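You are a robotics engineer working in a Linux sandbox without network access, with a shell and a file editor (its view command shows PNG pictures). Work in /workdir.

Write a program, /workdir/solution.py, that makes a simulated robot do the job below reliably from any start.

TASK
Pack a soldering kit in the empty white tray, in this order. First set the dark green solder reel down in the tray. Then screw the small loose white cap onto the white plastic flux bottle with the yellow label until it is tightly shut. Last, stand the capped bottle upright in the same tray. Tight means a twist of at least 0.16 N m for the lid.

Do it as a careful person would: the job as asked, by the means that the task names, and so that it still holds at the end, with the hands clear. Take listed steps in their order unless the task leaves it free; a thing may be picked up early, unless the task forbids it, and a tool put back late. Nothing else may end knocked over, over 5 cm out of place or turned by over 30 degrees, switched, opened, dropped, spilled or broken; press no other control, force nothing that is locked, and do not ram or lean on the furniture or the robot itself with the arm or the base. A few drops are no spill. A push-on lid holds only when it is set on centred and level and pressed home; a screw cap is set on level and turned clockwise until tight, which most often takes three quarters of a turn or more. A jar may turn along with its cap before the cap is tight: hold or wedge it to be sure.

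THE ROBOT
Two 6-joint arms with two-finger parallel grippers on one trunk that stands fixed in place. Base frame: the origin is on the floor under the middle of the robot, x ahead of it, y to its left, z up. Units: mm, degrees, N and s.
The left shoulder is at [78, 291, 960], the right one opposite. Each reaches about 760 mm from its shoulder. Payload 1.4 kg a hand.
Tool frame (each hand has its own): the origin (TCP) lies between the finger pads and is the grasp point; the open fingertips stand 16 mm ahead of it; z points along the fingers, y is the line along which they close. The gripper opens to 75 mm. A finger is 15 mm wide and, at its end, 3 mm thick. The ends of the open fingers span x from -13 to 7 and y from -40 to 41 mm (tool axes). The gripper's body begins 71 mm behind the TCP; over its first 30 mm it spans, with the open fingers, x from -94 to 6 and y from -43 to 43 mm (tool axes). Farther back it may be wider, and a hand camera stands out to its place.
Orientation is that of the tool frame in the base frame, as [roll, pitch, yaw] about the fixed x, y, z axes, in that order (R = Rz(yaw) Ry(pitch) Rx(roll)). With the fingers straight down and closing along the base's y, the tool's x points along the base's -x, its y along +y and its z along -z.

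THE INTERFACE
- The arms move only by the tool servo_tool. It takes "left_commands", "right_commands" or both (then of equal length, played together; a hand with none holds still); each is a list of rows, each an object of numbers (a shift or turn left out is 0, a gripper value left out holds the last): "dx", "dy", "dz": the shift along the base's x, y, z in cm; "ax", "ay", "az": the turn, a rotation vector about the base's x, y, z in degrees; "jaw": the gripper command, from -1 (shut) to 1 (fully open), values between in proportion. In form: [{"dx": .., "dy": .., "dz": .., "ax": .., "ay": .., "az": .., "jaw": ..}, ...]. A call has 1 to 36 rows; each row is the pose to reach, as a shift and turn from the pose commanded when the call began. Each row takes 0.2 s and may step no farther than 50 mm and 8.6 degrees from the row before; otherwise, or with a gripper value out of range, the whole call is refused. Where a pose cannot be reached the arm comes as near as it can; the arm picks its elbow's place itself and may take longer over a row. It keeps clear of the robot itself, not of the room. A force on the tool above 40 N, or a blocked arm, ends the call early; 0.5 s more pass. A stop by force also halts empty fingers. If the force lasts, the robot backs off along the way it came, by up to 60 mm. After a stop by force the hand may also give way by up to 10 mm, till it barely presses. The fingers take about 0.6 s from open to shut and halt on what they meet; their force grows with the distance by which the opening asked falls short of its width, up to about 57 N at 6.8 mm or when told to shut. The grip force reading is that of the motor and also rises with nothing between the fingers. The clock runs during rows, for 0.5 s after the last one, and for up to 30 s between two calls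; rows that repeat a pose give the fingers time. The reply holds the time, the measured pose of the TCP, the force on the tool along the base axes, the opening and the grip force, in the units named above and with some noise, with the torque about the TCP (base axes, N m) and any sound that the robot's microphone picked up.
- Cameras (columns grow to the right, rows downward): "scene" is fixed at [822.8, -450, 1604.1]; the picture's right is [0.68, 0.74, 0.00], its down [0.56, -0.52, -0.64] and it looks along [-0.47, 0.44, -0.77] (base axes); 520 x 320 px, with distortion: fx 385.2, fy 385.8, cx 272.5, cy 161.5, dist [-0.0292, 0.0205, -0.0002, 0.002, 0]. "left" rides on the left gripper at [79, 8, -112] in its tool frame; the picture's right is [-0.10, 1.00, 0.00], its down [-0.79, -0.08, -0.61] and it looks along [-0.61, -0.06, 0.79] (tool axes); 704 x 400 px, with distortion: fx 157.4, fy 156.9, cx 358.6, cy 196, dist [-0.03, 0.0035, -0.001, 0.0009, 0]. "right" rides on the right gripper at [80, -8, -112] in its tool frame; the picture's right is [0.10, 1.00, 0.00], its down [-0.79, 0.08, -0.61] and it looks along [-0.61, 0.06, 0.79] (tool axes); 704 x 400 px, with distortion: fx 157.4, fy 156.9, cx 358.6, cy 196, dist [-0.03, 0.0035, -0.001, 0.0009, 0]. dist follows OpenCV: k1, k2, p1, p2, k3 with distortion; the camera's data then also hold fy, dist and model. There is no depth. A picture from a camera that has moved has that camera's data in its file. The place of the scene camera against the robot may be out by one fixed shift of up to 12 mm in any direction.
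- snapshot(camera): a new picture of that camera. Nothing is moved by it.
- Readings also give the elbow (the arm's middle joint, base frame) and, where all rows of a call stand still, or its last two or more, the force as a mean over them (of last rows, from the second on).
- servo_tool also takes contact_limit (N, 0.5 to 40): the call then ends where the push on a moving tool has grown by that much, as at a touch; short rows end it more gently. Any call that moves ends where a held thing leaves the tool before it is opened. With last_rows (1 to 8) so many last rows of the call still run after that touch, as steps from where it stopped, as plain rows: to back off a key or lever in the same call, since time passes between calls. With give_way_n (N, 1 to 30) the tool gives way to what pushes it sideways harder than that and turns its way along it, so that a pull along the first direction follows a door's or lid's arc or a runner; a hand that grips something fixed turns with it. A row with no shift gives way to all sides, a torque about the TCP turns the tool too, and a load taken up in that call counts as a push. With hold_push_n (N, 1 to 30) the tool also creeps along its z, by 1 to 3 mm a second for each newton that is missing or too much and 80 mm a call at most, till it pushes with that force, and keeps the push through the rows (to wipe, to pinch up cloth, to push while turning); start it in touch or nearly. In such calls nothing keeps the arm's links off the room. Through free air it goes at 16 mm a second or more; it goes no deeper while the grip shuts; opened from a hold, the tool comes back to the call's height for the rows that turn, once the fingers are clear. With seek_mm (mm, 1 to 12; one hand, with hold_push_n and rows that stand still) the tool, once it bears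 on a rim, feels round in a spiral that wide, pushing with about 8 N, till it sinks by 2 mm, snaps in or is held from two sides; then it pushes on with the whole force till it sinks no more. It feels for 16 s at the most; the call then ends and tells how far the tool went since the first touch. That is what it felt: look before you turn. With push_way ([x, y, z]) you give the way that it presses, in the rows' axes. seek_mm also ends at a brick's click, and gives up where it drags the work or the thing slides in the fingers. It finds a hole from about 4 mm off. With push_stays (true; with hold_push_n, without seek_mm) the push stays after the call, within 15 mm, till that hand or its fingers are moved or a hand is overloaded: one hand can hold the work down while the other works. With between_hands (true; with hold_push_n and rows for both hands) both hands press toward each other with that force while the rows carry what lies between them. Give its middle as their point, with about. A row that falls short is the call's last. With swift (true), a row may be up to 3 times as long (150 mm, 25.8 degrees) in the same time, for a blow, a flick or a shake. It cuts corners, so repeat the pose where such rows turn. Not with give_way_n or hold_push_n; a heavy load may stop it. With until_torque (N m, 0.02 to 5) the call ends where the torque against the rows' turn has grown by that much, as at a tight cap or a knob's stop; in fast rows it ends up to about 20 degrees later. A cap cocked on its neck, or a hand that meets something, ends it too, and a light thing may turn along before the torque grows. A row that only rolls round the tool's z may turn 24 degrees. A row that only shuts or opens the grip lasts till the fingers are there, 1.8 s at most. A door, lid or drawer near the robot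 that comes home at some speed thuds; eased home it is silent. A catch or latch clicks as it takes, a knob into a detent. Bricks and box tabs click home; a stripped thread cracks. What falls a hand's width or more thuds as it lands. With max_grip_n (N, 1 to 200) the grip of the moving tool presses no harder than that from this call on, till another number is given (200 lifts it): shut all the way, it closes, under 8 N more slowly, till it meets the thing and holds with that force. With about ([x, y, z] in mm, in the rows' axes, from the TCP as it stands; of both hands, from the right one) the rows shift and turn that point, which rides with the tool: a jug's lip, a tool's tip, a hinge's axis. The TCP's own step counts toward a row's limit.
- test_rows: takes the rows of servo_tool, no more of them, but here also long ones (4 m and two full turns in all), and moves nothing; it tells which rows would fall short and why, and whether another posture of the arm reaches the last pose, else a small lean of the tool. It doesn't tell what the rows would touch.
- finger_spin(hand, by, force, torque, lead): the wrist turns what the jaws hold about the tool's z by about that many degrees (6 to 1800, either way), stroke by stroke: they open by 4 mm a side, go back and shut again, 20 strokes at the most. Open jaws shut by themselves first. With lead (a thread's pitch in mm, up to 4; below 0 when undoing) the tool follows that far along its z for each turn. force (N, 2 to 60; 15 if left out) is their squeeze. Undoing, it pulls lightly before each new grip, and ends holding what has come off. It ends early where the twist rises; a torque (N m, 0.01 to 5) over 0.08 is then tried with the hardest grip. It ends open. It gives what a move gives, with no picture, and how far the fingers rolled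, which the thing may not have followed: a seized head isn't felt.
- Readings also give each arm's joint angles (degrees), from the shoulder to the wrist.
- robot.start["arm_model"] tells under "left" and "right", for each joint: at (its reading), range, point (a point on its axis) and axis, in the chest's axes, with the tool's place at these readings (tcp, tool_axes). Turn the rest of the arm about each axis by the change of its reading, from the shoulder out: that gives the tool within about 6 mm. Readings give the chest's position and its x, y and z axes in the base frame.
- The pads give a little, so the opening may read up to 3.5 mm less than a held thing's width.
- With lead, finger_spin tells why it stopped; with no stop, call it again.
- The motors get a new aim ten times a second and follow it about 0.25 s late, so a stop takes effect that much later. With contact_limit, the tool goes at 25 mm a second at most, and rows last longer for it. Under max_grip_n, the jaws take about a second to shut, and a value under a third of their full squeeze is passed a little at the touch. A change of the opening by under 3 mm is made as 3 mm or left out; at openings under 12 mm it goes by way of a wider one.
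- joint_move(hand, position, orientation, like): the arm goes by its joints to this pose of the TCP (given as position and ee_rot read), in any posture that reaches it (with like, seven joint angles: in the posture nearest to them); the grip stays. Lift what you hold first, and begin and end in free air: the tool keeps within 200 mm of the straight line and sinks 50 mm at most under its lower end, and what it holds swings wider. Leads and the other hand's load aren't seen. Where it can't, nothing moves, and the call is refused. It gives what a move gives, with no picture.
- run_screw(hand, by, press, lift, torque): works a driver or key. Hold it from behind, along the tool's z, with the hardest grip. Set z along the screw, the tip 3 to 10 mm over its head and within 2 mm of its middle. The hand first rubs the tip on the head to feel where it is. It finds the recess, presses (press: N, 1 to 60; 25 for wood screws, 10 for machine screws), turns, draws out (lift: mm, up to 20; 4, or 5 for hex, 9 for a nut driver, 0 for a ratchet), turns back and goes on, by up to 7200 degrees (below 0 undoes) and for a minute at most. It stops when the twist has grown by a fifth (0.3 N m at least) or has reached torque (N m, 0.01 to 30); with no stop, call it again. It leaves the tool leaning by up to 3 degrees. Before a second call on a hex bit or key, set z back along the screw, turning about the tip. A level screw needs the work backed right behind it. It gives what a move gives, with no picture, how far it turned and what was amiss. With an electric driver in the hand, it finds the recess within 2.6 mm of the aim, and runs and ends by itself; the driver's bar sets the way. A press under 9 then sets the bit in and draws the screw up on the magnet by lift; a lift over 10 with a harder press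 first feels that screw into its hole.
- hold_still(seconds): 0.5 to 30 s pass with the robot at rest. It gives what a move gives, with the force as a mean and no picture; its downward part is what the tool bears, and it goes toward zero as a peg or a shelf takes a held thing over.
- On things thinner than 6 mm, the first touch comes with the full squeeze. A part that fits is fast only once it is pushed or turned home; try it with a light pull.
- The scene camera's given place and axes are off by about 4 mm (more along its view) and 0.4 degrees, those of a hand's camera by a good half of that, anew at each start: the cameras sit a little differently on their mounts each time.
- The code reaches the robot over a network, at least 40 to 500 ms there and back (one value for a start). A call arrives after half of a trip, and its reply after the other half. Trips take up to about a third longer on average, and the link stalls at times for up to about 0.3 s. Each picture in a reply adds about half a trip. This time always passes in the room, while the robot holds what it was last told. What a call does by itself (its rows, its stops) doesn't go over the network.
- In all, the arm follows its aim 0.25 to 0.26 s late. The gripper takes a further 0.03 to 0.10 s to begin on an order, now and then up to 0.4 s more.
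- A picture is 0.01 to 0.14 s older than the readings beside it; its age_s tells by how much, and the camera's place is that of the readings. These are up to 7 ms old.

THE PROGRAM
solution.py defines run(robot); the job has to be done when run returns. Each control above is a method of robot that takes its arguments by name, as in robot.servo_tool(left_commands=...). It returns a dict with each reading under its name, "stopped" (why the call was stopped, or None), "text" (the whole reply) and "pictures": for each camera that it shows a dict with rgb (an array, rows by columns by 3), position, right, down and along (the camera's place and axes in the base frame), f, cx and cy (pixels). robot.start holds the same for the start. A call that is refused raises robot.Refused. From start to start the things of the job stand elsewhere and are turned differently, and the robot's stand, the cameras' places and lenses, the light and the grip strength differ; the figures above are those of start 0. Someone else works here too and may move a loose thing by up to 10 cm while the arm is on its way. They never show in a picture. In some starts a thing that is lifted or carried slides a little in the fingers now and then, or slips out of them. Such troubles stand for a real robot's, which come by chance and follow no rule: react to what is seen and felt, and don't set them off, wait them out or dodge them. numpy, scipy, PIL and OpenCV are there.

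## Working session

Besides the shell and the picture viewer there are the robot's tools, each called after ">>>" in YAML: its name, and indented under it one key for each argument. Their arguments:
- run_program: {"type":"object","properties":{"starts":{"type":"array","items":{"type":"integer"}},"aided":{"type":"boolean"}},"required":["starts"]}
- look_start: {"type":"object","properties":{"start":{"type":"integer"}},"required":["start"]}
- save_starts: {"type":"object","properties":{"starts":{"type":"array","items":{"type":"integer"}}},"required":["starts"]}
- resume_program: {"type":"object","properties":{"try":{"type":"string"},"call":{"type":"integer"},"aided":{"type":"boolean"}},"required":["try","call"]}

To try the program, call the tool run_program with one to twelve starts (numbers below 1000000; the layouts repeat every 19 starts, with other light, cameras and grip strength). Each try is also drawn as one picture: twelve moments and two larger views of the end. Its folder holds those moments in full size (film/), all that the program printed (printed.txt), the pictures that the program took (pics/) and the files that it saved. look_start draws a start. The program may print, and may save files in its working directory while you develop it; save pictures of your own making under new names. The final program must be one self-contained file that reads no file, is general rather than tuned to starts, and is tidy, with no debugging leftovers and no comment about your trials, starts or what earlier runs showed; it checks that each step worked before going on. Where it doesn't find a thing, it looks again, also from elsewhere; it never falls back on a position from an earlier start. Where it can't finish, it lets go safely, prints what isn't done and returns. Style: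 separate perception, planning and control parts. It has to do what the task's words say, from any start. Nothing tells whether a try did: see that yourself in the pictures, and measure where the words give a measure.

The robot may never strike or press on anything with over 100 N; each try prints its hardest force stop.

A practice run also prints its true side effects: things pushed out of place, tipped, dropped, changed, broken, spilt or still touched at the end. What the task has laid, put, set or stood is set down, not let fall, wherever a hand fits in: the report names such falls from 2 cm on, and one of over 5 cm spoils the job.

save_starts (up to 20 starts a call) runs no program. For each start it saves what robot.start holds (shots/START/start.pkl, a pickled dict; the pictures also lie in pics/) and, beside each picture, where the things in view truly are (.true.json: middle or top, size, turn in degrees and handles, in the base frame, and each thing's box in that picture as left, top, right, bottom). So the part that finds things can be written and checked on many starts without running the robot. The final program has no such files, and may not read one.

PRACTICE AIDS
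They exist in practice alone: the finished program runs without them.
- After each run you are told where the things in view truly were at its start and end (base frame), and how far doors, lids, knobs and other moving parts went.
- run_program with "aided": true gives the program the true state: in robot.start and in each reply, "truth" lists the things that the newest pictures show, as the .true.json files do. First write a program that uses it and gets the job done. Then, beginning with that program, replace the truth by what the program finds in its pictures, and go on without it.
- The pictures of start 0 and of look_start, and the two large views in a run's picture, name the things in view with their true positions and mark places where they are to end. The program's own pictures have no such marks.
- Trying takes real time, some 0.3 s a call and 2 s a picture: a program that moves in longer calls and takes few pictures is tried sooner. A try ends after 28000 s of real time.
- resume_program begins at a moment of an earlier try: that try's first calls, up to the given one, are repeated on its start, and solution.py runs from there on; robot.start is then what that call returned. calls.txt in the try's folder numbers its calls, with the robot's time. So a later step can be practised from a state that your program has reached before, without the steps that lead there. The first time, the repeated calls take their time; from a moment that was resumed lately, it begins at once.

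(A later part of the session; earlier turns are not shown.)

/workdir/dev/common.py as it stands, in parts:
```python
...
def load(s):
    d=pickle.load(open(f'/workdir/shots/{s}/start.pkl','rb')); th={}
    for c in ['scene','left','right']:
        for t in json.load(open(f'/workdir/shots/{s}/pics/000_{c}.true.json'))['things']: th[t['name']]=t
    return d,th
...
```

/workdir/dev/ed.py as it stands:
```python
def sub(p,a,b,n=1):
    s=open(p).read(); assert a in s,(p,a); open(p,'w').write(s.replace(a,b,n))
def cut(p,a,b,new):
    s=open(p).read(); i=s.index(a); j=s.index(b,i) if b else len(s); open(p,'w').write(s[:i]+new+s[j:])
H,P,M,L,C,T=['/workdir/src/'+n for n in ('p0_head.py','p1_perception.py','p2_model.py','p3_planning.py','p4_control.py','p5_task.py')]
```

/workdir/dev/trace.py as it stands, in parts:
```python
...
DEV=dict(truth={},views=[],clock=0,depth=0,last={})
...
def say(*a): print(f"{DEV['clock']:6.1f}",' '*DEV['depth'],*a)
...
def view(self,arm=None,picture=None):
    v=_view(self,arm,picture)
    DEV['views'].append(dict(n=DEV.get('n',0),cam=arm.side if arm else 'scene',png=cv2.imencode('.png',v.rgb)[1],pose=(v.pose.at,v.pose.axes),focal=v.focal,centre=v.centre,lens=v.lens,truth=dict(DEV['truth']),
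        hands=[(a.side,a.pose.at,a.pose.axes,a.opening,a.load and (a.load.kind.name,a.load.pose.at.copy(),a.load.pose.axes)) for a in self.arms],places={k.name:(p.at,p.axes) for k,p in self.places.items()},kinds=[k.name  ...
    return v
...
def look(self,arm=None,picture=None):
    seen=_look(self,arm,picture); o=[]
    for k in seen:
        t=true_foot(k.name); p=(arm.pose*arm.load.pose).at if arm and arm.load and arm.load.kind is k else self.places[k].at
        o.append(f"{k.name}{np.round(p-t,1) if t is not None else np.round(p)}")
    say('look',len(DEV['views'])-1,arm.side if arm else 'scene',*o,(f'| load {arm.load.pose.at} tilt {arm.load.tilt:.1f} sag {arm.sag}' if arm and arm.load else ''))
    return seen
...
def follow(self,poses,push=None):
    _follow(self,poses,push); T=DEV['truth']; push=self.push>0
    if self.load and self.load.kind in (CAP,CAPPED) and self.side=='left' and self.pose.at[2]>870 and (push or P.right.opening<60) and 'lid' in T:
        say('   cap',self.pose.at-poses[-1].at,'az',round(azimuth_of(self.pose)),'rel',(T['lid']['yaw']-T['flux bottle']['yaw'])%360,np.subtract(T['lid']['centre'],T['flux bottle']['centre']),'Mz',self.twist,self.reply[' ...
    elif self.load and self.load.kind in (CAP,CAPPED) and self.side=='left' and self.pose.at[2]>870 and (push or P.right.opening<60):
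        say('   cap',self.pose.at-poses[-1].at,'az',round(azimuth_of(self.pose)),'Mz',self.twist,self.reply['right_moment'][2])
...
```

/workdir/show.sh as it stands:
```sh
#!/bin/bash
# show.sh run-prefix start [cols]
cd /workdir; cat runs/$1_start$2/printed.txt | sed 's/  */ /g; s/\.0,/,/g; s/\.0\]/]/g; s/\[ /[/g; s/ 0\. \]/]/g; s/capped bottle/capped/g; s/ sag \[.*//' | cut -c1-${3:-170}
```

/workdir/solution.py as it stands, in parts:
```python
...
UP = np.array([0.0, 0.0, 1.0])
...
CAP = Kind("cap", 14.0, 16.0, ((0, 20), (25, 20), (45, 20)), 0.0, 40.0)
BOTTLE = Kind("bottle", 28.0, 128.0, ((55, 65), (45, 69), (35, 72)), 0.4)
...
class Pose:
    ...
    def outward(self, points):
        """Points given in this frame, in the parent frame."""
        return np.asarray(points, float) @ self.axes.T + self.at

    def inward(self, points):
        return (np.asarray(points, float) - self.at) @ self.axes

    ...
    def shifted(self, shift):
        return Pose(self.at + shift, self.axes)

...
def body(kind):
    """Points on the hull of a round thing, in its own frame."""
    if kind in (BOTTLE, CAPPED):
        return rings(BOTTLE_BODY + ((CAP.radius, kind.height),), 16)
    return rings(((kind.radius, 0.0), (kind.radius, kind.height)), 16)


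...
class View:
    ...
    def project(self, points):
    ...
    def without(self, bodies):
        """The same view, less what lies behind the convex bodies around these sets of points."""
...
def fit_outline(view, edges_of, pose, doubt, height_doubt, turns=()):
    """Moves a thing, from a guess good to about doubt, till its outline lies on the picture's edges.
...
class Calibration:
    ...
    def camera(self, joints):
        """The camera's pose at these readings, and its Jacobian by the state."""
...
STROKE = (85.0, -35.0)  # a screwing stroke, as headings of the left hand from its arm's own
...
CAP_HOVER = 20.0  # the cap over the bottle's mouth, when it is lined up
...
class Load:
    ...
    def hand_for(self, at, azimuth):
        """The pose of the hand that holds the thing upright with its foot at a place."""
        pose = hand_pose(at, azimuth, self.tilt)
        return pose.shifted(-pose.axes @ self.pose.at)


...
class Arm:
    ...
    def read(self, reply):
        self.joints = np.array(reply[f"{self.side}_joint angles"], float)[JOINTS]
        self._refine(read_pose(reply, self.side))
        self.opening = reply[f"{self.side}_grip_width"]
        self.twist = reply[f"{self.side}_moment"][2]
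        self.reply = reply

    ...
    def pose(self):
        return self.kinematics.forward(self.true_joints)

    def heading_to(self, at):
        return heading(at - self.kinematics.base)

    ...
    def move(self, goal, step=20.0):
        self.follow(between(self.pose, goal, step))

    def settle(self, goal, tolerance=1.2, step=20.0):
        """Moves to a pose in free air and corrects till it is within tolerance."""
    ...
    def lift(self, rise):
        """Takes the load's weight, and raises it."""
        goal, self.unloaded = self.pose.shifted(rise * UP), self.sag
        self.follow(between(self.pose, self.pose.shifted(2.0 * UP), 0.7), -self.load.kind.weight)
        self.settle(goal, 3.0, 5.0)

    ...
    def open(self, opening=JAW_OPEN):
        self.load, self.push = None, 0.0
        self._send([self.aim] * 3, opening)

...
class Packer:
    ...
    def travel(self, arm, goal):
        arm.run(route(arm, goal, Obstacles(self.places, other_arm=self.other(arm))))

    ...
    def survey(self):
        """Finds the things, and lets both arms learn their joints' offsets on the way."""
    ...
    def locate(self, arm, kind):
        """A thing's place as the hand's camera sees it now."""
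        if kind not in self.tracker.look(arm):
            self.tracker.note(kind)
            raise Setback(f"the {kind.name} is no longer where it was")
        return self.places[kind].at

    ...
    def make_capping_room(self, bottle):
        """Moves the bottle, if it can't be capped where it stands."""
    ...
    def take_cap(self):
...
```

>>> run_program:
  starts: [1,2,3,4,5,6]
  aided: true

```text
start 1: the program ran to its end; ended at 230 s after 148 calls; force stops 0; side effects: flux bottle/cap on the floor; picture: runs/017_start1/film.png
truly, at the start (base frame, mm): solder reel middle [414.0, -371.0, 772.0], turned -179.0 degrees; parts tray middle [503.0, -118.0, 765.0], turned 131.0 degrees; flux bottle middle [400.0, 160.0, 814.0], turned 100.0 degrees; lid middle [490.0, 172.0, 758.0], turned -90.0 degrees
truly, at the end (base frame, mm): solder reel middle [463.0, -151.0, 776.0], turned -132.0 degrees; parts tray middle [503.0, -118.0, 765.0], turned 131.0 degrees; flux bottle middle [400.0, 158.0, 814.0], turned 100.0 degrees
truly, parts that move: inspect button slides from 0 (shut) to 3 (open) mm: -0 at the start, -0 to -0 on the way, -0 at the end; read code button slides from 0 (shut) to 3 (open) mm: -0 at the start, -0 to -0 on the way, -0 at the end; tester hood turns from 0 (shut) to 92 (open) degrees: -0 at the start, -0 to -0 on the way, -0 at the end; test button slides from 0 (shut) to 3 (open) mm: -0 at the start, -0 to -0 on the way, -0 at the end; tool drawer slides from 0 (shut) to 380 (open) mm: 0 at the start, 0 to 0 on the way, 0 at the end; spares drawer slides from 0 (shut) to 380 (open) mm: 0 at the start, 0 to 0 on the way, 0 at the end
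 tilt 1 believed [0.9 0.  9.9] z 878.0 w 26.5
 142.7       cap [0.5 0.6 7.3] az 62 rel 269.0 [ 0. -3. 72.] Mz 0.04 -0.05
 145.5    look 26 left bottle[-4.5  1.5  0. ] | load [ 0.9 -0.  17.9] tilt -0.2 sag [ 0.  -0.  -0.   0.1  0.   0.1]
 149.5       # call 95 in hand [-1.7 -6.2  7.7] tilt 0 believed [0.9 0.  9.9] z 884.0 w 26.5
 155.9       cap [-0.9 -0.9  7.4] az 62 rel 269.0 [ 1.  2. 72.] Mz 0.01 -0.05
 160.8    look 27 left cap[-5.4  0.6 -2.4] bottle[-5.6 -0.4  0. ] | load [ 0.6 -0.1 18. ] tilt -0.2 sag [ 0.1 -0.  -0.  -0.1  0.1  0.2]
 171.2       cap [-0.1  0.9  7. ] az 62 rel 269.0 [-2. -3. 72.] Mz 0.02 -0.01
 176.1    look 28 left cap[-4.6  2.1 -2.3] bottle[-5.2  1.5  0. ] | load [ 0.5 -0.1 18.1] tilt -0.2 sag [ 0.   0.  -0.1 -0.  -0.  -0.1]
 178.3       # call 117 in hand [ 1.1 -6.3  7.5] tilt 0 believed [ 0.5 -0.1 10.1] z 883.0 w 26.5
 186.4       cap [-0.4 -1.   6.9] az 62 rel 269.0 [ 1.  1. 72.] Mz -0.03 -0.03
While trying to screw the cap tightly onto the bottle: the cap won't go onto the neck.
 188.0  recover [124]
 189.9      ! call 125 ['heard: thud, thud']
 193.8   travel left [ 270.  380. 1000.] [128]
 198.8   look 29 scene tray[-0.6 -7.1  0. ] bottle[-0.5  0.1  0. ] reel[-1.8 -2.4  0. ] 
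 198.8  cap_bottle [130]
 198.8   look 30 scene tray[ -5.5 -12.7   0. ] bottle[-5.9 -7.4  0. ] reel[-6.6 -8.2  0. ] 
 198.8   travel left [400. 200. 970.] [131]
 203.9   look 31 left tray[-3.3  0.   0. ] bottle[-4.7  1.1  0. ] reel[-3.1  0.6  0. ] 
 203.9   travel left [350. 350. 960.] [133]
 207.9   look 32 left bottle[-6.6  3.5  0. ] 
 207.9   travel left [ 270.  380. 1000.] [135]
 211.4   look 33 left tray[-4.7  0.8  0. ] bottle[-7.2  2.7  0. ] reel[-5.7  1.5  0. ] 
 211.4   travel right [ 400. -200.  970.] [137]
 215.7   look 34 right tray[-1.9 -2.7  0. ] bottle[-0.1 -2.2  0. ] reel[ 0.6 -1.5  0. ] 
 215.7   travel right [ 350. -350.  960.] [139]
 219.8   look 35 right tray[-0.1 -4.4  0. ] reel[-0.4 -2.8  0. ] 
 219.8   travel right [ 270. -380. 1000.] [141]
 223.1   look 36 right tray[-0.9 -3.6  0. ] bottle[ 0.4 -3.6  0. ] reel[ 1.1 -4.6  0. ] 
While trying to screw the cap tightly onto the bottle: the cap is nowhere to be seen.
 223.1  recover [143]
 229.3   look 37 scene tray[ -3.4 -10.    0. ] bottle[-3.5 -5.   0. ] reel[-4.6 -5.7  0. ] 
Not done: screw the cap tightly onto the bottle; stand the capped bottle in the tray.
 229.3  edge 362.0 offsets [-0.3 -0.3  0.7  0.9 -0.8 -0.7  0.5  1.7 -1.7] [ 0.5  0.2 -0.   0.4  1.5  2.8 -1.3 -0.4 -1.5] cpu 20

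start 2: the program ran to its end; ended at 128 s after 67 calls; force stops 0; side effects: none; picture: runs/017_start2/film.png
truly, at the start (base frame, mm): solder reel middle [503.0, -334.0, 772.0], turned -52.0 degrees; parts tray middle [509.0, -69.0, 765.0], turned -87.0 degrees; flux bottle middle [491.0, 200.0, 814.0], turned 155.0 degrees; lid middle [468.0, 270.0, 758.0], turned -90.0 degrees
truly, at the end (base frame, mm): solder reel middle [467.0, -60.0, 776.0], turned -41.0 degrees; parts tray middle [509.0, -69.0, 765.0], turned -87.0 degrees; flux bottle middle [491.0, 200.0, 814.0], turned 155.0 degrees; lid middle [468.0, 270.0, 758.0], turned -90.0 degrees; power board middle [743.0, 232.0, 781.0], turned -90.0 degrees; power board middle [743.0, 305.0, 781.0], turned -92.0 degrees; board tray middle [743.0, 305.0, 761.0], turned -90.0 degrees; power board middle [743.0, 378.0, 781.0], turned -89.0 degrees; calibration plate middle [693.0, 95.0, 757.0], turned -86.0 degrees; plug-in relay middle [761.0, 294.0, 771.0], turned -92.0 degrees; plug-in relay middle [761.0, 368.0, 771.0], turned -89.0 degrees; inspect button middle [772.0, 490.0, 808.0], slid to -0.0 (shut 0.0, open 3.0); read code button middle [772.0, 555.0, 808.0], slid to -0.0 (shut 0.0, open 3.0); tool drawer middle [592.0, -103.0, 578.0], slid to 0.0 (shut 0.0, open 380.0); calibrate button middle [772.0, 620.0, 808.0], slid to -0.0 (shut 0.0, open 3.0)
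truly, parts that move: tester hood turns from 0 (shut) to 92 (open) degrees: -0 at the start, -0 to -0 on the way, -0 at the end; test button slides from 0 (shut) to 3 (open) mm: -0 at the start, -0 to -0 on the way, -0 at the end; tool drawer slides from 0 (shut) to 380 (open) mm: 0 at the start, 0 to 0 on the way, 0 at the end; spares drawer slides from 0 (shut) to 380 (open) mm: 0 at the start, 0 to 0 on the way, 0 at the end; inspect button slides from 0 (shut) to 3 (open) mm: -0 at the start, -0 to -0 on the way, -0 at the end; read code button slides from 0 (shut) to 3 (open) mm: -0 at the start, -0 to -0 on the way, -0 at the end; calibrate button slides from 0 (shut) to 3 (open) mm: -0 at the start, -0 to -0 on the way, -0 at the end
        ~^^^^^^^^^^^^^
  File "solution.py", line 1217, in take
    at = self.locate(arm, kind)
  File "solution.py", line 1199, in locate
    if kind not in self.tracker.look(arm):
                   ~~~~~~~~~~~~~~~~~^^^^^
  File "solution.py", line 1504, in look
    seen=_look(self,arm,picture); o=[]
  File "solution.py", line 780, in look
    return seen + [kind for kind in self.kinds if kind not in held and self.update(view, kind, arm)]
                                                                       ~~~~~~~~~~~^^^^^^^^^^^^^^^^^
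  File "solution.py", line 735, in update
    found = [s for s in search(view, kind, 2 + doubt[2]) if not known or level_distance(s.pose.at, known.at) < 140]
                        ~~~~~~^^^^^^^^^^^^^^^^^^^^^^^^^^
  File "solution.py", line 533, in search
    found = [sight(view, kind, guess, 10.0 if kind is TRAY else 6.0, height_doubt) for guess in GUESSES[kind](view)]
             ~~~~~^^^^^^^^^^^^^^^^^^^^^^^^^^^^^^^^^^^^^^^^^^^^^^^^^^^^^^^^^^^^^^^^
  File "solution.py", line 525, in sight
    sighting = fit_outline(view, EDGES[kind], pose, doubt, height_doubt, [UP] if kind is TRAY else turns)
  File "solution.py", line 388, in fit_outline
    strength, offsets, slopes, visible = edge_profiles(view, edges_of, pose, reach, turns)
                                         ~~~~~~~~~~~~~^^^^^^^^^^^^^^^^^^^^^^^^^^^^^^^^^^^^
  File "solution.py", line 358, in edge_profiles
    points, tangents = (np.vstack(part) for part in zip(*edges_of(view, pose)))
                                                         ~~~~~~~~^^^^^^^^^^^^
  File "solution.py", line 340, in bottle_edges
    return flask_edges(view, pose, BOTTLE_NECK) + [facing(view, pose, circle(view, pose, *BOTTLE_MOUTH))]
           ~~~~~~~~~~~^^^^^^^^^^^^^^^^^^^^^^^^^
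  File "solution.py", line 335, in flask_edges
    label = [uncovered(view, facing(view, pose, circle(view, pose, *edge)), (top, collar)) for edge in BOTTLE_LABEL]
             ~~~~~~~~~^^^^^^^^^^^^^^^^^^^^^^^^^^^^^^^^^^^^^^^^^^^^^^^^^^^^^^^^^^^^^^^^^^^^
  File "solution.py", line 305, in uncovered
    keep &= np.array([cv2.pointPolygonTest(hull, pixel, True) < -1.0 for pixel in view.project(points).tolist()])
TypeError: ufunc 'bitwise_and' not supported for the input types, and the inputs could not be safely coerced to any supported types according to the casting rule ''safe''
 126.8  edge 428.0 offsets [ 0.1 -0.3  2.1  1.8 -0.5  1.7 -0.7  0.2  0.7] [-0.7 -0.6  1.  -1.  -1.3  0.7 -2.1  0.5  0.4] cpu 16

start 3: the program ran to its end; ended at 289 s after 198 calls; force stops 0; side effects: none; picture: runs/017_start3/film.png
truly, at the start (base frame, mm): solder reel middle [508.0, -288.0, 772.0], turned -156.0 degrees; parts tray middle [549.0, -96.0, 765.0], turned 161.0 degrees; flux bottle middle [500.0, 151.0, 814.0], turned -88.0 degrees; lid middle [432.0, 270.0, 758.0], turned -90.0 degrees; calibration plate middle [657.0, 95.0, 757.0], turned -86.0 degrees
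truly, at the end (base frame, mm): solder reel middle [529.0, -142.0, 776.0], turned -131.0 degrees; parts tray middle [549.0, -96.0, 765.0], turned 161.0 degrees; flux bottle middle [472.0, 146.0, 814.0], turned -89.0 degrees; lid middle [548.0, 196.0, 758.0], turned 93.0 degrees
truly, parts that move: inspect button slides from 0 (shut) to 3 (open) mm: -0 at the start, -0 to -0 on the way, -0 at the end; tester hood turns from 0 (shut) to 92 (open) degrees: -0 at the start, -0 to -0 on the way, -0 at the end; test button slides from 0 (shut) to 3 (open) mm: -0 at the start, -0 to -0 on the way, -0 at the end; tool drawer slides from 0 (shut) to 380 (open) mm: 0 at the start, 0 to 0 on the way, 0 at the end; spares drawer slides from 0 (shut) to 380 (open) mm: 0 at the start, 0 to 0 on the way, 0 at the end; read code button slides from 0 (shut) to 3 (open) mm: -0 at the start, -0 to -0 on the way, -0 at the end; stock cupboard door turns from 0 (shut) to 110 (open) degrees: 0 at the start, 0 to 0 on the way, 0 at the end
 load [ 1.1 -0.  21.5] tilt 0.3 sag [ 0.1  0.5 -1.   0.9  0.1  0.3]
 220.5       cap [ 0.4 -0.8  9. ] az 65 rel 71.0 [ 1. -1. 72.] Mz 0.02 -0.02
 223.1       # call 154 in hand [ 4.5  6.1 13.1] tilt 0 believed [ 1.1  0.  13.5] z 889.0 w 26.4
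 225.1    look 38 left bottle[ 7.  -0.2  0. ] | load [ 1.1 -0.  21.5] tilt 0.3 sag [ 0.1  0.4 -0.3  0.5  0.1  0.3]
 231.2       # call 160 in hand [ 6.4  5.8 10.8] tilt 1 believed [ 1.1  0.  13.5] z 878.0 w 26.4
 231.2       cap [-0.3  0.4  8.5] az 65 rel 71.0 [-3. -5. 72.] Mz 0.0 -0.01
 236.9       # call 165 in hand [ 6.8  6.  13.5] tilt 0 believed [ 1.1  0.  13.5] z 885.0 w 26.4
 236.9    look 39 left cap[ 8.8  2.5 -1.2] tray[8.2 1.9 0. ] bottle[ 6.8 -0.   0. ] | load [-0.  -0.1 22.8] tilt -0.3 sag [ 0.1  0.1 -0.8  0.8  0.1  0.3]
 246.8       # call 173 in hand [ 7.9  5.7 10.7] tilt 1 believed [ 0.  -0.1 14.8] z 878.0 w 26.4
 246.8       cap [0.5 1.  6.9] az 65 rel 72.0 [ 0. -1. 72.] Mz 0.08 0.0
While trying to screw the cap tightly onto the bottle: the cap won't go onto the neck.
 248.4  recover [174]
 250.2      * call 175 lid [548.0, 196.0, 758.0] tilt 180 yaw 93.0
 250.2      ! call 175 ['heard: thud']
 254.2   travel left [ 270.  380. 1000.] [178]
 259.0   look 40 scene tray[-0.4  4.3  0. ] bottle[-0.1  3.1  0. ] reel[-3.1  3.5  0. ] 
 259.0  cap_bottle [180]
 259.0   look 41 scene tray[-0.4  3.7  0. ] bottle[0.1 2.5 0. ] reel[-3.3  2.5  0. ] 
 259.0   travel left [400. 200. 970.] [181]
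 263.8   look 42 left tray[8.9 1.9 0. ] bottle[6.3 1.8 0. ] reel[9.8 0.4 0. ] 
 263.8   travel left [350. 350. 960.] [183]
 267.7   look 43 left bottle[6.3 2.8 0. ] 
 267.7   travel left [ 270.  380. 1000.] [185]
 270.7   look 44 left tray[7.8 2.1 0. ] reel[7.1 1.6 0. ] 
 270.7   travel right [ 400. -200.  970.] [187]
 275.0   look 45 right tray[ 5.6 -5.9  0. ] bottle[ 5.5 -5.3  0. ] reel[ 8.2 -4.2  0. ] 
 275.0   travel right [ 350. -350.  960.] [189]
 279.0   look 46 right tray[ 6.5 -6.3  0. ] reel[ 9.  -6.2  0. ] 
 279.0   travel right [ 270. -380. 1000.] [191]
 282.0   look 47 right tray[ 5.9 -6.   0. ] bottle[ 7.5 -4.7  0. ] 
While trying to screw the cap tightly onto the bottle: the cap is nowhere to be seen.
 282.0  recover [193]
 288.1   look 48 scene tray[0.1 3.6 0. ] bottle[0.9 3.  0. ] reel[-2.4  3.2  0. ] 
Not done: screw the cap tightly onto the bottle; stand the capped bottle in the tray.
 288.1  edge 372.0 offsets [ 0.4 -0.5  0.5 -2.1  1.1  0.9 -1.7 -0.4 -1. ] [-0.2  0.1 -0.2 -1.6  0.6 -1.3 -0.8 -0.5  0.1] cpu 22

start 4: the program ran to its end; ended at 117 s after 69 calls; force stops 1, the hardest at 40 N; side effects: none; picture: runs/017_start4/film.png
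truly, at the start (base frame, mm): solder reel middle [535.0, -391.0, 772.0], turned 174.0 degrees; parts tray middle [546.0, -30.0, 765.0], turned -13.0 degrees; flux bottle middle [474.0, 150.0, 814.0], turned -133.0 degrees; lid middle [540.0, 239.0, 758.0], turned -90.0 degrees
truly, at the end (base frame, mm): solder reel middle [534.0, -77.0, 776.0], turned -150.0 degrees; parts tray middle [546.0, -30.0, 765.0], turned -13.0 degrees; flux bottle middle [474.0, 150.0, 814.0], turned -133.0 degrees; lid middle [540.0, 239.0, 758.0], turned -90.0 degrees
truly, parts that move: tester hood turns from 0 (shut) to 92 (open) degrees: -0 at the start, -0 to -0 on the way, -0 at the end; test button slides from 0 (shut) to 3 (open) mm: -0 at the start, -0 to -0 on the way, -0 at the end; tool drawer slides from 0 (shut) to 380 (open) mm: 0 at the start, 0 to 0 on the way, 0 at the end; spares drawer slides from 0 (shut) to 380 (open) mm: 0 at the start, 0 to 0 on the way, 0 at the end; inspect button slides from 0 (shut) to 3 (open) mm: -0 at the start, -0 to -0 on the way, -0 at the end; read code button slides from 0 (shut) to 3 (open) mm: -0 at the start, -0 to -0 on the way, -0 at the end; calibrate button slides from 0 (shut) to 3 (open) mm: -0 at the start, -0 to -0 on the way, -0 at the end
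 3.2 -1.9  2. ] z 763.0 w 61.6
  49.8     look 15 right reel[ 7.1 -3.   1.9] tray[ 5.4 -3.   0. ] bottle[ 6.4 -2.8  0. ] | load [19.5 -2.3 17.1] tilt 45.0 sag [ 0.1 -0.  -0.1 -0.3  0.  -0.1]
  54.9     let_go right [34]
  58.1    look 16 right tray[ 4.5 -5.4  0. ] bottle[ 6.1 -3.8  0. ] reel[ 7.8 -3.6  0. ] cap[9.4 3.6 0. ] 
  58.1  cap_bottle [37]
  58.1   make_capping_room bottle [37]
  58.1   take_cap [37]
  58.1    take cap  [37]
  58.1     travel right [ 270. -380. 1000.] [37]
  64.4     travel left [549.4 242.6 796. ] [39]
  70.6     look 17 left bottle[-1.   1.5  0. ] reel[-1.3 -1.3  0. ] cap[-0.8  0.9  0. ] 
While trying to screw the cap tightly onto the bottle: something is in the way of the left hand.
  76.3  recover [46]
  82.3   travel left [ 270.  380. 1000.] [50]
  87.7   look 18 scene tray[-3.7 -5.7  0. ] bottle[-3.2 -6.7  0. ] reel[-6.6 -8.   0. ] cap[-5.5 -7.8  0. ] 
  87.7  cap_bottle [52]
  87.7   make_capping_room bottle [52]
  87.7   take_cap [52]
  87.7    take cap  [52]
  89.7     travel left [534.5 231.2 796. ] [53]
  95.6     look 19 left tray[-3.1  1.5  0. ] bottle[-4.2  1.3  0. ] cap[-3.8 -0.5  0. ] 
 101.2     look 20 left bottle[-5.2  0.1  0. ] cap[-4.5 -0.9  0. ] 
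 103.3        ! call 62 ['stops so far: 1, the hardest at 40 N', 'stopped in row 2 (left hand): the force on the tool passed its limit at 40 N (the readings are from after the stop); the commanded pose is now the measured one']
While trying to screw the cap tightly onto the bottle: the left arm was stopped: stopped in row 2 (left hand): the force on the tool passed its limit at 40 N (the readings are from after the stop); the commanded pose is now the measured one.
 103.3  recover [62]
 104.9      ! call 63 ['stops so far: 1, the hardest at 40 N']
 106.1      ! call 64 ['stops so far: 1, the hardest at 40 N']
 107.4      ! call 65 ['stops so far: 1, the hardest at 40 N']
 108.5      ! call 66 ['stops so far: 1, the hardest at 40 N']
 108.5   travel left [ 270.  380. 1000.] [66]
 114.3       ! call 67 ['stops so far: 1, the hardest at 40 N']
 114.3   travel right [ 270. -380. 1000.] [67]
 116.6       ! call 68 ['stops so far: 1, the hardest at 40 N']
 116.6   look 21 scene tray[-4.5 -5.7  0. ] bottle[-4.1 -7.   0. ] reel[-8.1 -9.2  0. ] cap[-6.4 -8.1  0. ] 
Not done: screw the cap tightly onto the bottle; stand the capped bottle in the tray.
 116.6  edge 416.0 offsets [ 0.7  0.4  0.1  1.7  2.3  0.4  0.1 -2.2  0.9] [-1.1 -0.1  0.5 -2.1 -2.6 -2.5 -1.2 -0.   4. ] cpu 11

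start 5: the program ran to its end; ended at 199 s after 150 calls; force stops 0; side effects: none; picture: runs/017_start5/film.png
truly, at the start (base frame, mm): solder reel middle [534.0, -414.0, 772.0], turned -112.0 degrees; parts tray middle [462.0, -157.0, 765.0], turned 0.0 degrees; flux bottle middle [423.0, 74.0, 814.0], turned 72.0 degrees; lid middle [418.0, 170.0, 758.0], turned -90.0 degrees
truly, at the end (base frame, mm): solder reel middle [456.0, -204.0, 776.0], turned -106.0 degrees; parts tray middle [462.0, -157.0, 765.0], turned 0.0 degrees; flux bottle middle [423.0, 72.0, 814.0], turned 72.0 degrees; lid middle [458.0, 114.0, 758.0], turned -12.0 degrees
truly, parts that move: inspect button slides from 0 (shut) to 3 (open) mm: -0 at the start, -0 to -0 on the way, -0 at the end; read code button slides from 0 (shut) to 3 (open) mm: -0 at the start, -0 to -0 on the way, -0 at the end; calibrate button slides from 0 (shut) to 3 (open) mm: -0 at the start, -0 to -0 on the way, -0 at the end; tester hood turns from 0 (shut) to 92 (open) degrees: -0 at the start, -0 to -0 on the way, -0 at the end; tool drawer slides from 0 (shut) to 380 (open) mm: 0 at the start, 0 to 0 on the way, 0 at the end; test button slides from 0 (shut) to 3 (open) mm: -0 at the start, -0 to -0 on the way, -0 at the end; spares drawer slides from 0 (shut) to 380 (open) mm: 0 at the start, 0 to 0 on the way, 0 at the end; stock cupboard door turns from 0 (shut) to 110 (open) degrees: 0 at the start, 0 to 0 on the way, 0 at the end
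lieved [-1.7  0.  10.2] z 878.0 w 26.4
  98.9       cap [ 1.2 -0.3  8.3] az 53 rel 212.0 [ 0. -3. 72.] Mz -0.03 0.0
 104.8    look 23 left cap[ 0.7  1.4 -1.1] bottle[-0.1  0.5  0. ] | load [-1.9 -0.  18.4] tilt -0.1 sag [ 0.  -0.3  0.  -0.2 -0.1  0.1]
 114.1       cap [ 0.8 -0.3  7.8] az 53 rel 212.0 [ 0. -3. 72.] Mz 0.06 -0.01
 119.1    look 24 left cap[ 1.1  1.5 -1. ] bottle[0.3 1.1 0. ] | load [-2.1 -0.  18.6] tilt -0.1 sag [ 0.1 -0.1 -0.   0.  -0.2  0.1]
 128.4       cap [ 0.3 -0.4  8. ] az 53 rel 212.0 [-1. -3. 72.] Mz -0.02 -0.03
 131.6    look 25 left cap[ 1.1  1.9 -1.2] bottle[0.3 1.3 0. ] | load [-2.3 -0.1 18.8] tilt -0.1 sag [ 0.1 -0.1  0.1  0.  -0.1  0.1]
 140.5       cap [-0.4 -0.6  7.5] az 53 rel 212.0 [ 0. -2. 72.] Mz 0.0 -0.05
 143.1       # call 110 in hand [-0.9 -0.6  9.7] tilt 0 believed [-2.3 -0.1 10.8] z 886.0 w 26.4
 143.9    look 26 left cap[ 1.2  1.9 -1.5] bottle[0.1 0.6 0. ] | load [-2.4  0.  19. ] tilt -0.1 sag [ 0.2 -0.1  0.  -0.  -0.1 -0. ]
 152.7       # call 119 in hand [ 1.3 -1.6  7.5] tilt 1 believed [-2.4  0.1 11. ] z 878.0 w 26.4
 152.7       cap [-1.4  0.7  7.6] az 53 rel 212.0 [-4. -5. 72.] Mz 0.0 -0.04
 158.7    look 27 left cap[ 1.7  3.6 -2. ] bottle[0.6 2.  0. ] | load [-2.5  0.1 19.1] tilt -0.1 sag [ 0.   0.1 -0.6  0.1 -0.1  0.1]
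 167.6       cap [-0.2 -0.8  6.7] az 53 rel 212.0 [ 2.  1. 72.] Mz -0.05 -0.01
While trying to screw the cap tightly onto the bottle: the cap won't go onto the neck.
 169.1  recover [134]
 171.0      * call 135 lid [458.0, 114.0, 758.0] tilt 180 yaw -12.0
 171.0      ! call 135 ['heard: thud']
 174.4   travel left [ 270.  380. 1000.] [138]
 179.1   look 28 scene tray[-7.1 -3.4  0. ] bottle[-6.6 -5.6  0. ] reel[-9.8 -4.4  0. ] cap[-8.4 -5.7  0. ] 
 179.1  cap_bottle [140]
 179.1   make_capping_room bottle [140]
 179.1   take_cap [140]
 179.1    take cap  [140]
 181.8     travel left [449.6 108.3 796. ] [141]
 186.3     look 29 left bottle[1.  1.4 0. ] reel[ 0.9 -1.1  0. ] 
While trying to screw the cap tightly onto the bottle: the cap is no longer where it was.
 186.3  recover [143]
 192.4   travel left [ 270.  380. 1000.] [147]
 196.7   travel right [ 270. -380. 1000.] [148]
 199.0   look 30 scene tray[-7.8 -4.6  0. ] bottle[-6.1 -6.7  0. ] reel[-9.8 -5.5  0. ] cap[-8.  -6.7  0. ] 
Not done: screw the cap tightly onto the bottle; stand the capped bottle in the tray.
 199.0  edge 364.0 offsets [ 0.2 -0.8  1.  -0.6  1.9  3.3  0.5  0.7 -1.4] [-0.5 -0.6  1.2 -1.3 -2.  -2.3 -0.5  0.   0.2] cpu 18

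start 6: the program ran to its end; ended at 194 s after 154 calls; force stops 0; side effects: none; picture: runs/017_start6/film.png
truly, at the start (base frame, mm): solder reel middle [587.0, -333.0, 772.0], turned 163.0 degrees; parts tray middle [521.0, -128.0, 765.0], turned 8.0 degrees; flux bottle middle [486.0, 188.0, 814.0], turned -115.0 degrees; lid middle [501.0, 270.0, 758.0], turned -90.0 degrees
truly, at the end (base frame, mm): solder reel middle [523.0, -172.0, 776.0], turned 118.0 degrees; parts tray middle [521.0, -128.0, 765.0], turned 8.0 degrees; flux bottle middle [487.0, 187.0, 814.0], turned -115.0 degrees
truly, parts that move: tester hood turns from 0 (shut) to 92 (open) degrees: -0 at the start, -0 to -0 on the way, -0 at the end; tool drawer slides from 0 (shut) to 380 (open) mm: 0 at the start, 0 to 0 on the way, 0 at the end; test button slides from 0 (shut) to 3 (open) mm: -0 at the start, -0 to -0 on the way, -0 at the end; spares drawer slides from 0 (shut) to 380 (open) mm: 0 at the start, 0 to 0 on the way, 0 at the end; inspect button slides from 0 (shut) to 3 (open) mm: -0 at the start, -0 to -0 on the way, -0 at the end; read code button slides from 0 (shut) to 3 (open) mm: -0 at the start, -0 to -0 on the way, -0 at the end; calibrate button slides from 0 (shut) to 3 (open) mm: -0 at the start, -0 to -0 on the way, -0 at the end; stock cupboard door turns from 0 (shut) to 110 (open) degrees: 0 at the start, 0 to 0 on the way, 0 at the end
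-1.4 -0.7 -0.8] bottle[-1.3 -1.7  0. ] | load [-4.5 -0.  16.8] tilt -0.8 sag [-0.  -0.  -0.1 -0.  -0.1 -0.1]
 135.8       # call 106 in hand [-6.  -0.8  6.4] tilt 1 believed [-4.4 -0.   8.8] z 878.0 w 26.4
 135.8       cap [ 1.4 -1.9  8.7] az 70 rel 79.0 [-1.  0. 71.] Mz 0.02 -0.02
 140.3    look 28 left cap[-1.  -2.1 -1. ] bottle[-2.5 -3.2  0. ] | load [-4.5 -0.  16.8] tilt -0.8 sag [ 0.1 -0.1  0.2  0.  -0.1  0.1]
 148.7       cap [-2.5  0.2  7.9] az 70 rel 79.0 [-4. -5. 72.] Mz -0.02 -0.03
 153.3       # call 124 in hand [-4.2 -0.5  8.2] tilt 0 believed [-4.4  0.   8.8] z 887.0 w 26.4
 153.3    look 29 left cap[-0.9 -0.3 -1. ] bottle[-1.8 -1.9  0. ] | load [-4.7 -0.1 16.9] tilt -0.8 sag [-0.2  0.2 -0.6  0.2 -0.2 -0.1]
 159.2       # call 129 in hand [-5.2 -0.7  5.6] tilt 1 believed [-4.6 -0.   8.9] z 877.0 w 26.4
 159.2       cap [-1.  -3.1  7.8] az 70 rel 79.0 [ 0.  0. 72.] Mz 0.01 -0.08
While trying to screw the cap tightly onto the bottle: the cap won't go onto the neck.
 160.6  recover [130]
 162.2      * call 131 lid [640.0, 336.0, 758.0] tilt 180 yaw -79.0
 162.2      ! call 131 ['heard: thud']
 165.3   travel left [ 270.  380. 1000.] [134]
 170.0   look 30 scene tray[-1.6  3.7  0. ] bottle[-1.8  1.9  0. ] reel[-4.6  5.7  0. ] 
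 170.0  cap_bottle [136]
 170.0   look 31 scene tray[-2.3  4.8  0. ] bottle[-2.8  3.5  0. ] reel[-5.3  6.6  0. ] 
 170.0   travel left [400. 200. 970.] [137]
 174.1   look 32 left tray[-2.2 -2.2  0. ] bottle[-2.7 -3.6  0. ] reel[-0.6 -2.   0. ] 
 174.1   travel left [350. 350. 960.] [139]
 177.5   look 33 left bottle[-3.6 -1.8  0. ] 
 177.5   travel left [ 270.  380. 1000.] [141]
 179.9   look 34 left tray[-3.3 -1.8  0. ] reel[-2.  -1.8  0. ] 
 179.9   travel right [ 400. -200.  970.] [143]
 183.6   look 35 right tray[-11.7  -2.2   0. ] bottle[-12.  -2.   0.] reel[-10.5  -1.4   0. ] 
 183.6   travel right [ 350. -350.  960.] [145]
 187.1   look 36 right tray[-11.8  -2.9   0. ] reel[-12.5  -3.5   0. ] 
 187.1   travel right [ 270. -380. 1000.] [147]
 189.3   look 37 right tray[-11.8  -3.    0. ] bottle[-12.4  -3.2   0. ] 
While trying to screw the cap tightly onto the bottle: the cap is nowhere to be seen.
 189.3  recover [149]
 194.2   look 38 scene tray[-3.2  4.8  0. ] bottle[-3.4  4.3  0. ] reel[-5.4  6.7  0. ] 
Not done: screw the cap tightly onto the bottle; stand the capped bottle in the tray.
 194.2  edge 420.0 offsets [ 0.  -0.7  1.2 -0.6  0.1  5.9 -1.  -1.3  1. ] [ 0.2  0.3 -0.3  3.6  1.2 -0.9  1.2 -1.4  1.6] cpu 20
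```

```bash
cd /workdir && python3 - <<'EOF'
exec(open('/workdir/dev/ed.py').read())
sub(P,'for pixel in view.project(points).tolist()])','for pixel in view.project(points).tolist()], bool)')
EOF
cat > dev/x_base.py <<'EOF'
def over_neck(self):
    """dev: cap in hand over the neck"""
    self.survey(); self.make_capping_room(BOTTLE); self.take_cap()
    arm=self.left; self.tracker.look(arm); arm.lift(20.0)
    for _ in range(2):
        at=self.places[BOTTLE].at; az=arm.heading_to(at)+STROKE[0]
        self.travel(arm, arm.load.hand_for(at + (BOTTLE.height + CAP_HOVER) * UP, az)); at=self.locate(arm,BOTTLE)
    return arm,at,az
def rel():
    T=DEV['truth']; return np.subtract(T['lid']['centre'],T['flux bottle']['centre'])
def vis(self,arm):
    """cap foot relative to the mouth, in tool axes, from one picture: z-tight and free fits"""
    v=self.tracker.view(arm); v.pose=arm.calibration.camera(arm.joints)[0]
    c=arm.pose*arm.load.pose; sc=fit_outline(v,cap_edges,c,3,0.3); 
    vb=v.without([c.outward(body(CAP))]); sb=fit_outline(vb,bottle_edges,self.places[BOTTLE],4,3)
    d=sc.pose.at-sb.pose.at-128*UP
    return f"cap-mouth {np.round(d,2).tolist()} capfit {np.round(arm.pose.inward(sc.pose.at),2).tolist()} {sc.support:.2f} bot {np.round(sb.pose.at,2).tolist()} {sb.support:.2f}"
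EOF
cat > dev/x1.py <<'EOF'
def work(self):
    arm,at,az=over_neck(self)
    for rep in range(2):
        arm.settle(arm.load.hand_for(at+136*UP,az),0.6); at=self.locate(arm,BOTTLE)
        arm.settle(arm.load.hand_for(at+136*UP,az),0.6)
        for h in (136,133,130,128,126,124,122):
            g=arm.load.hand_for(at+h*UP,az); arm.move(g,1.0)
            say('h',h,'dev',arm.pose.at-g.at,'true',rel(),DEV['truth']['flux bottle']['centre'],DEV['truth']['flux bottle']['tilt'],vis(self,arm),'F',arm.reply['left_contact_force'])
        arm.follow([g]*4,5.0)
        say('push','dev',arm.pose.at-g.at,'true',rel(),DEV['truth']['flux bottle']['centre'],DEV['truth']['flux bottle']['tilt'],vis(self,arm),'F',arm.reply['left_contact_force'])
        arm.follow([g.shifted(18*UP)]*4,0.0)
    return []
Packer.work=work
EOF
cat > xb.sh <<'EOF'
#!/bin/bash
cd /workdir; cat src/p*.py dev/trace.py dev/x_base.py dev/$1.py > solution.py; python3 -c "import runpy;runpy.run_path('solution.py')"
EOF
chmod +x xb.sh; ./xb.sh x1
```

```text
(no output)
```

>>> run_program:
  starts: [5]
  aided: true

```text
start 5: the program ran to its end; ended at 91 s after 82 calls; force stops 0; side effects: flux bottle/cap is still touched; picture: runs/018_start5/film.png
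truly, at the start (base frame, mm): solder reel middle [534.0, -414.0, 772.0], turned -112.0 degrees; parts tray middle [462.0, -157.0, 765.0], turned 0.0 degrees; flux bottle middle [423.0, 74.0, 814.0], turned 72.0 degrees; lid middle [418.0, 170.0, 758.0], turned -90.0 degrees
truly, at the end (base frame, mm): solder reel middle [534.0, -414.0, 772.0], turned -112.0 degrees; parts tray middle [462.0, -157.0, 765.0], turned 0.0 degrees; flux bottle middle [423.0, 74.0, 814.0], turned 72.0 degrees; lid middle [422.0, 72.0, 900.0], turned -77.0 degrees; calibration plate middle [643.0, -5.0, 757.0], turned -86.0 degrees; power board middle [693.0, 132.0, 781.0], turned -90.0 degrees; power board middle [693.0, 205.0, 781.0], turned -92.0 degrees; board tray middle [693.0, 205.0, 761.0], turned -90.0 degrees; plug-in relay middle [711.0, 194.0, 771.0], turned -92.0 degrees; power board middle [693.0, 278.0, 781.0], turned -89.0 degrees; plug-in relay middle [711.0, 268.0, 771.0], turned -89.0 degrees; cross screwdriver middle [450.0, -70.0, 557.0], turned -87.0 degrees; plug-in relay middle [705.0, -135.0, 759.0], turned -70.0 degrees; tool drawer middle [542.0, -203.0, 578.0], slid to 0.0 (shut 0.0, open 380.0); inspect button middle [722.0, 390.0, 808.0], slid to -0.0 (shut 0.0, open 3.0)
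truly, parts that move: inspect button slides from 0 (shut) to 3 (open) mm: -0 at the start, -0 to -0 on the way, -0 at the end; read code button slides from 0 (shut) to 3 (open) mm: -0 at the start, -0 to -0 on the way, -0 at the end; calibrate button slides from 0 (shut) to 3 (open) mm: -0 at the start, -0 to -0 on the way, -0 at the end; tester hood turns from 0 (shut) to 92 (open) degrees: -0 at the start, -0 to -0 on the way, -0 at the end; tool drawer slides from 0 (shut) to 380 (open) mm: 0 at the start, 0 to 0 on the way, 0 at the end; test button slides from 0 (shut) to 3 (open) mm: -0 at the start, -0 to -0 on the way, -0 at the end; stock cupboard door turns from 0 (shut) to 110 (open) degrees: 0 at the start, 0 to 0 on the way, 0 at the end
. 72.] [423.0, 74.0, 814.0] 0 cap-mouth [1.79, -0.89, -2.14] capfit [-1.36, -0.08, 18.31] 0.86 bot [422.59, 74.37, 750.04] 0.96 F [0.4, -0.7, 3.3]
  62.8  h 122 dev [ 0.2 -0.3  3.5] true [ 0. -2. 72.] [423.0, 74.0, 814.0] 0 cap-mouth [1.52, -1.05, -2.07] capfit [-1.33, -0.01, 18.31] 0.86 bot [422.41, 73.51, 750.12] 0.97 F [1.6, -1.1, 4.1]
  64.6     cap [-0.  -0.   2.6] az 53 rel 211.0 [ 0. -2. 72.] Mz 0.03 -0.02
  64.6  push dev [-0.  -0.   2.6] true [ 0. -2. 72.] [423.0, 74.0, 814.0] 0 cap-mouth [1.41, -1.22, -2.06] capfit [-1.33, -0.12, 18.31] 0.86 bot [423.05, 73.96, 749.5] 0.98 F [-2.8, 1.1, 9.4]
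  71.0  look 25 left cap[ 1.4  1.2 -1.3] bottle[ 0.1 -0.5  0. ] | load [-1.3  0.1 18.4] tilt -0.0 sag [ 0.  -0.1 -0.1 -0.1 -0.2  0. ]
  77.2  h 136 dev [-0.1 -0.5  1.4] true [-1. -2. 83.] [423.0, 74.0, 814.0] 0 cap-mouth [0.43, -0.79, 8.94] capfit [-1.48, -0.04, 18.43] 0.91 bot [422.79, 73.28, 750.72] 0.98 F [3.1, 0.0, 1.4]
  79.3  h 133 dev [ 0.1  1.  -1.7] true [-1. -2. 77.] [423.0, 74.0, 814.0] 0 cap-mouth [0.1, -0.57, 2.98] capfit [-1.45, 0.01, 18.43] 0.91 bot [423.36, 74.15, 750.56] 0.97 F [1.1, -0.5, 1.4]
  80.8  h 130 dev [-0.4  0.8 -0.6] true [-1. -2. 75.] [423.0, 74.0, 814.0] 0 cap-mouth [-0.13, -0.54, 1.43] capfit [-1.46, -0.11, 18.42] 0.94 bot [423.34, 74.32, 750.44] 0.97 F [0.9, -0.6, 1.6]
  82.2  h 128 dev [-0.5  0.3 -0.6] true [-1. -2. 73.] [423.0, 74.0, 814.0] 0 cap-mouth [-0.03, -0.63, -0.9] capfit [-1.43, -0.0, 18.43] 0.86 bot [423.25, 73.72, 750.34] 0.97 F [0.7, -0.5, 1.5]
  83.6  h 126 dev [-0.1  0.1  0.1] true [-1. -2. 72.] [423.0, 74.0, 814.0] 0 cap-mouth [0.46, -1.01, -2.17] capfit [-1.38, -0.08, 18.41] 0.83 bot [422.85, 73.65, 750.26] 0.97 F [1.5, -0.3, 3.1]
  85.3  h 124 dev [0.1 0.4 1.8] true [-1. -3. 72.] [423.0, 74.0, 814.0] 0 cap-mouth [0.58, -0.95, -2.42] capfit [-1.41, -0.01, 18.42] 0.80 bot [422.75, 73.79, 750.15] 0.96 F [3.0, -2.3, 4.4]
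  87.2  h 122 dev [-0.2  0.2  3.5] true [-1. -3. 72.] [423.0, 74.0, 814.0] 0 cap-mouth [0.53, -0.94, -2.36] capfit [-1.43, -0.03, 18.42] 0.80 bot [423.19, 73.53, 750.4] 0.97 F [0.6, 0.0, 3.4]
  89.0     cap [0.2 0.5 2.7] az 53 rel 211.0 [-1. -2. 72.] Mz -0.01 -0.01
  89.0  push dev [0.2 0.5 2.7] true [-1. -2. 72.] [423.0, 73.0, 814.0] 0 cap-mouth [0.35, -1.32, -2.47] capfit [-1.38, -0.04, 18.42] 0.80 bot [423.54, 74.26, 749.65] 0.97 F [1.0, 0.4, 8.5]
The kit is packed.
  90.9  edge 364.0 offsets [ 0.4 -0.8  1.1 -0.8  1.9  3.5 -0.1  0.7 -1.7] [-0.6 -0.4  0.8 -1.6 -2.  -2.3  0.1  0.1  0.3] cpu 12
```

```bash
cd /workdir && ./show.sh 018 5 260 | tail -42 | head -30
```

```text
 14.8 travel right [350. -350. 960.] [8]
 18.4 look 8 right tray[4.4 -1.8] reel[4.8 1.] 
 18.4 travel right [270. -380. 1000.] [10]
 21.0 look 9 right tray[3.7 -3.2] bottle[3.5 -6.] reel[2.6 -1.5] cap[2.3 -5.8] 
 21.0 make_capping_room bottle [12]
 21.0 take_cap [12]
 21.0 take cap [12]
 23.3 travel left [420.3 164.2 796. ] [13]
 27.0 look 10 left bottle[2.9 -1.9] cap[3.4 -3.1] 
 30.4 look 11 left bottle[2.8 -0.9] cap[3.3 -1.8] 
 33.1 look 12 left bottle[2.7 -1.] cap[2.9 -1.8] 
 33.1 close_on cap [22]
 36.0 width 26.4
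 36.0 look 13 left cap[2.6 -0.5 0.4] bottle[2.2 -0.3] | load [-0.6 -0. 17.6] tilt -0.0
 38.3 # call 25 in hand [-0.3 1.8 9.3] tilt 0 believed [-0.6 -0.1 9.6] z 754.0 w 26.4
 39.8 travel left [424.8 73.2 915.6] [26]
 43.7 look 14 left cap[0.4 -0.5 -0. ] bottle[0.2 -1.3] | load [-0.7 0. 17.9] tilt -0.0
 43.7 travel left [422.8 72.1 915.9] [28]
 45.4 look 15 left cap[0.9 -0.1 -0.6] bottle[-0.1 -0.9] | load [-0.9 -0. 18. ] tilt -0.0
 48.0 # call 32 in hand [0.1 -0.7 8.5] tilt 0 believed [-0.9 -0. 10. ] z 888.0 w 26.4
 48.0 look 16 left cap[0.9 1.1 -1.7] bottle[0.3 -0.3] | load [-1.3 0. 18.2] tilt -0.0
 53.2 h 136 dev [-0.1 -0.2 -1.6] true [0. -2. 80.] [423, 74, 814] 0 cap-mouth [0.52, -0.64, 5.73] capfit [-1.32, 0.03, 18.31] 0.91 bot [423.02, 73.2, 750.63] 0.96 F [6.3, -1.9, 0.7]
 54.7 h 133 dev [-1.1 2. -3.4] true [-2. -1. 75.] [423, 74, 814] 0 cap-mouth [-1.55, 0.33, 1.36] capfit [-1.31, -0.04, 18.3] 0.91 bot [423.76, 74.4, 750.51] 0.96 F [3.4, -2.1, 0.4]
 56.1 h 130 dev [-0.6 0.1 -1.7] true [-1. -1. 74.] [423, 74, 814] 0 cap-mouth [0.55, -0.18, -0.12] capfit [-1.31, -0.09, 18.3] 0.89 bot [422.05, 73.58, 749.96] 0.97 F [-6, 2.4, -0.4]
 57.4 h 128 dev [-1.1 -0. -0.6] true [0. -2. 74.] [423, 74, 814] 0 cap-mouth [0.73, -0.27, -0.25] capfit [-1.33, -0.05, 18.31] 0.89 bot [422.81, 74.69, 750.18] 0.97 F [-5.9, 3.3, -0.5]
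 59.0 h 126 dev [-0.6 -0.1 -0.5] true [0. -2. 72.] [423, 74, 814] 0 cap-mouth [1.41, -0.86, -1.97] capfit [-1.33, -0.06, 18.3] 0.86 bot [422.43, 73.43, 750.17] 0.96 F [-7.3, 3.2, -0.4]
 60.6 h 124 dev [0.9 0.2 1.8] true [0. -2. 72.] [423, 74, 814] 0 cap-mouth [1.79, -0.89, -2.14] capfit [-1.36, -0.08, 18.31] 0.86 bot [422.59, 74.37, 750.04] 0.96 F [0.4, -0.7, 3.3]
 62.8 h 122 dev [0.2 -0.3 3.5] true [0. -2. 72.] [423, 74, 814] 0 cap-mouth [1.52, -1.05, -2.07] capfit [-1.33, -0.01, 18.31] 0.86 bot [422.41, 73.51, 750.12] 0.97 F [1.6, -1.1, 4.1]
 64.6 cap [-0. -0. 2.6] az 53 rel 211.0 [0. -2. 72.] Mz 0.03 -0.02
 64.6 push dev [-0. -0. 2.6] true [0. -2. 72.] [423, 74, 814] 0 cap-mouth [1.41, -1.22, -2.06] capfit [-1.33, -0.12, 18.31] 0.86 bot [423.05, 73.96, 749.5] 0.98 F [-2.8, 1.1, 9.4]
```

```bash
cd /workdir && cat > dev/x2.py <<'EOF'
def st(arm): 
    T=DEV['truth']; return f"true {rel()} bottle {T['flux bottle']['centre']} tilt {T['flux bottle']['tilt']} {T['lid']['tilt']} yaw {T['flux bottle']['yaw']} F {arm.reply['left_contact_force']}"
def work(self):
    arm,at,az=over_neck(self)
    for off,push in (((0,0),8),((2,0),8),((-2,2),8),((0,3),4),((-2,-2),4),((3,-2),2),((-3,0),2)):
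        arm.settle(arm.load.hand_for(at+138*UP,az),1.5); at=self.locate(arm,BOTTLE)
        o=np.append(off,0)
        arm.settle(arm.load.hand_for(at+o+133*UP,az),1.2)
        g=arm.load.hand_for(at+o+126*UP,az); arm.move(g,1.5)
        say('TOUCH',off,push,'dev',arm.pose.at-g.at,st(arm)); p0=arm.pose.at
        arm.read(self.robot.servo_tool(left_commands=[{}]*2,hold_push_n=push,seek_mm=5))
        say('SEEK moved',arm.pose.at-p0,st(arm))
        arm.aim=arm.joints+arm.sag
        p0=arm.pose.at; arm.read(self.robot.servo_tool(left_commands=[{}]*2)); say('REST moved',arm.pose.at-p0,st(arm))
        arm.move(arm.pose.shifted(20*UP),3.0); say('UP',st(arm),arm.trail)
    return []
Packer.work=work
EOF
./xb.sh x2
```

```text
(no output)
```

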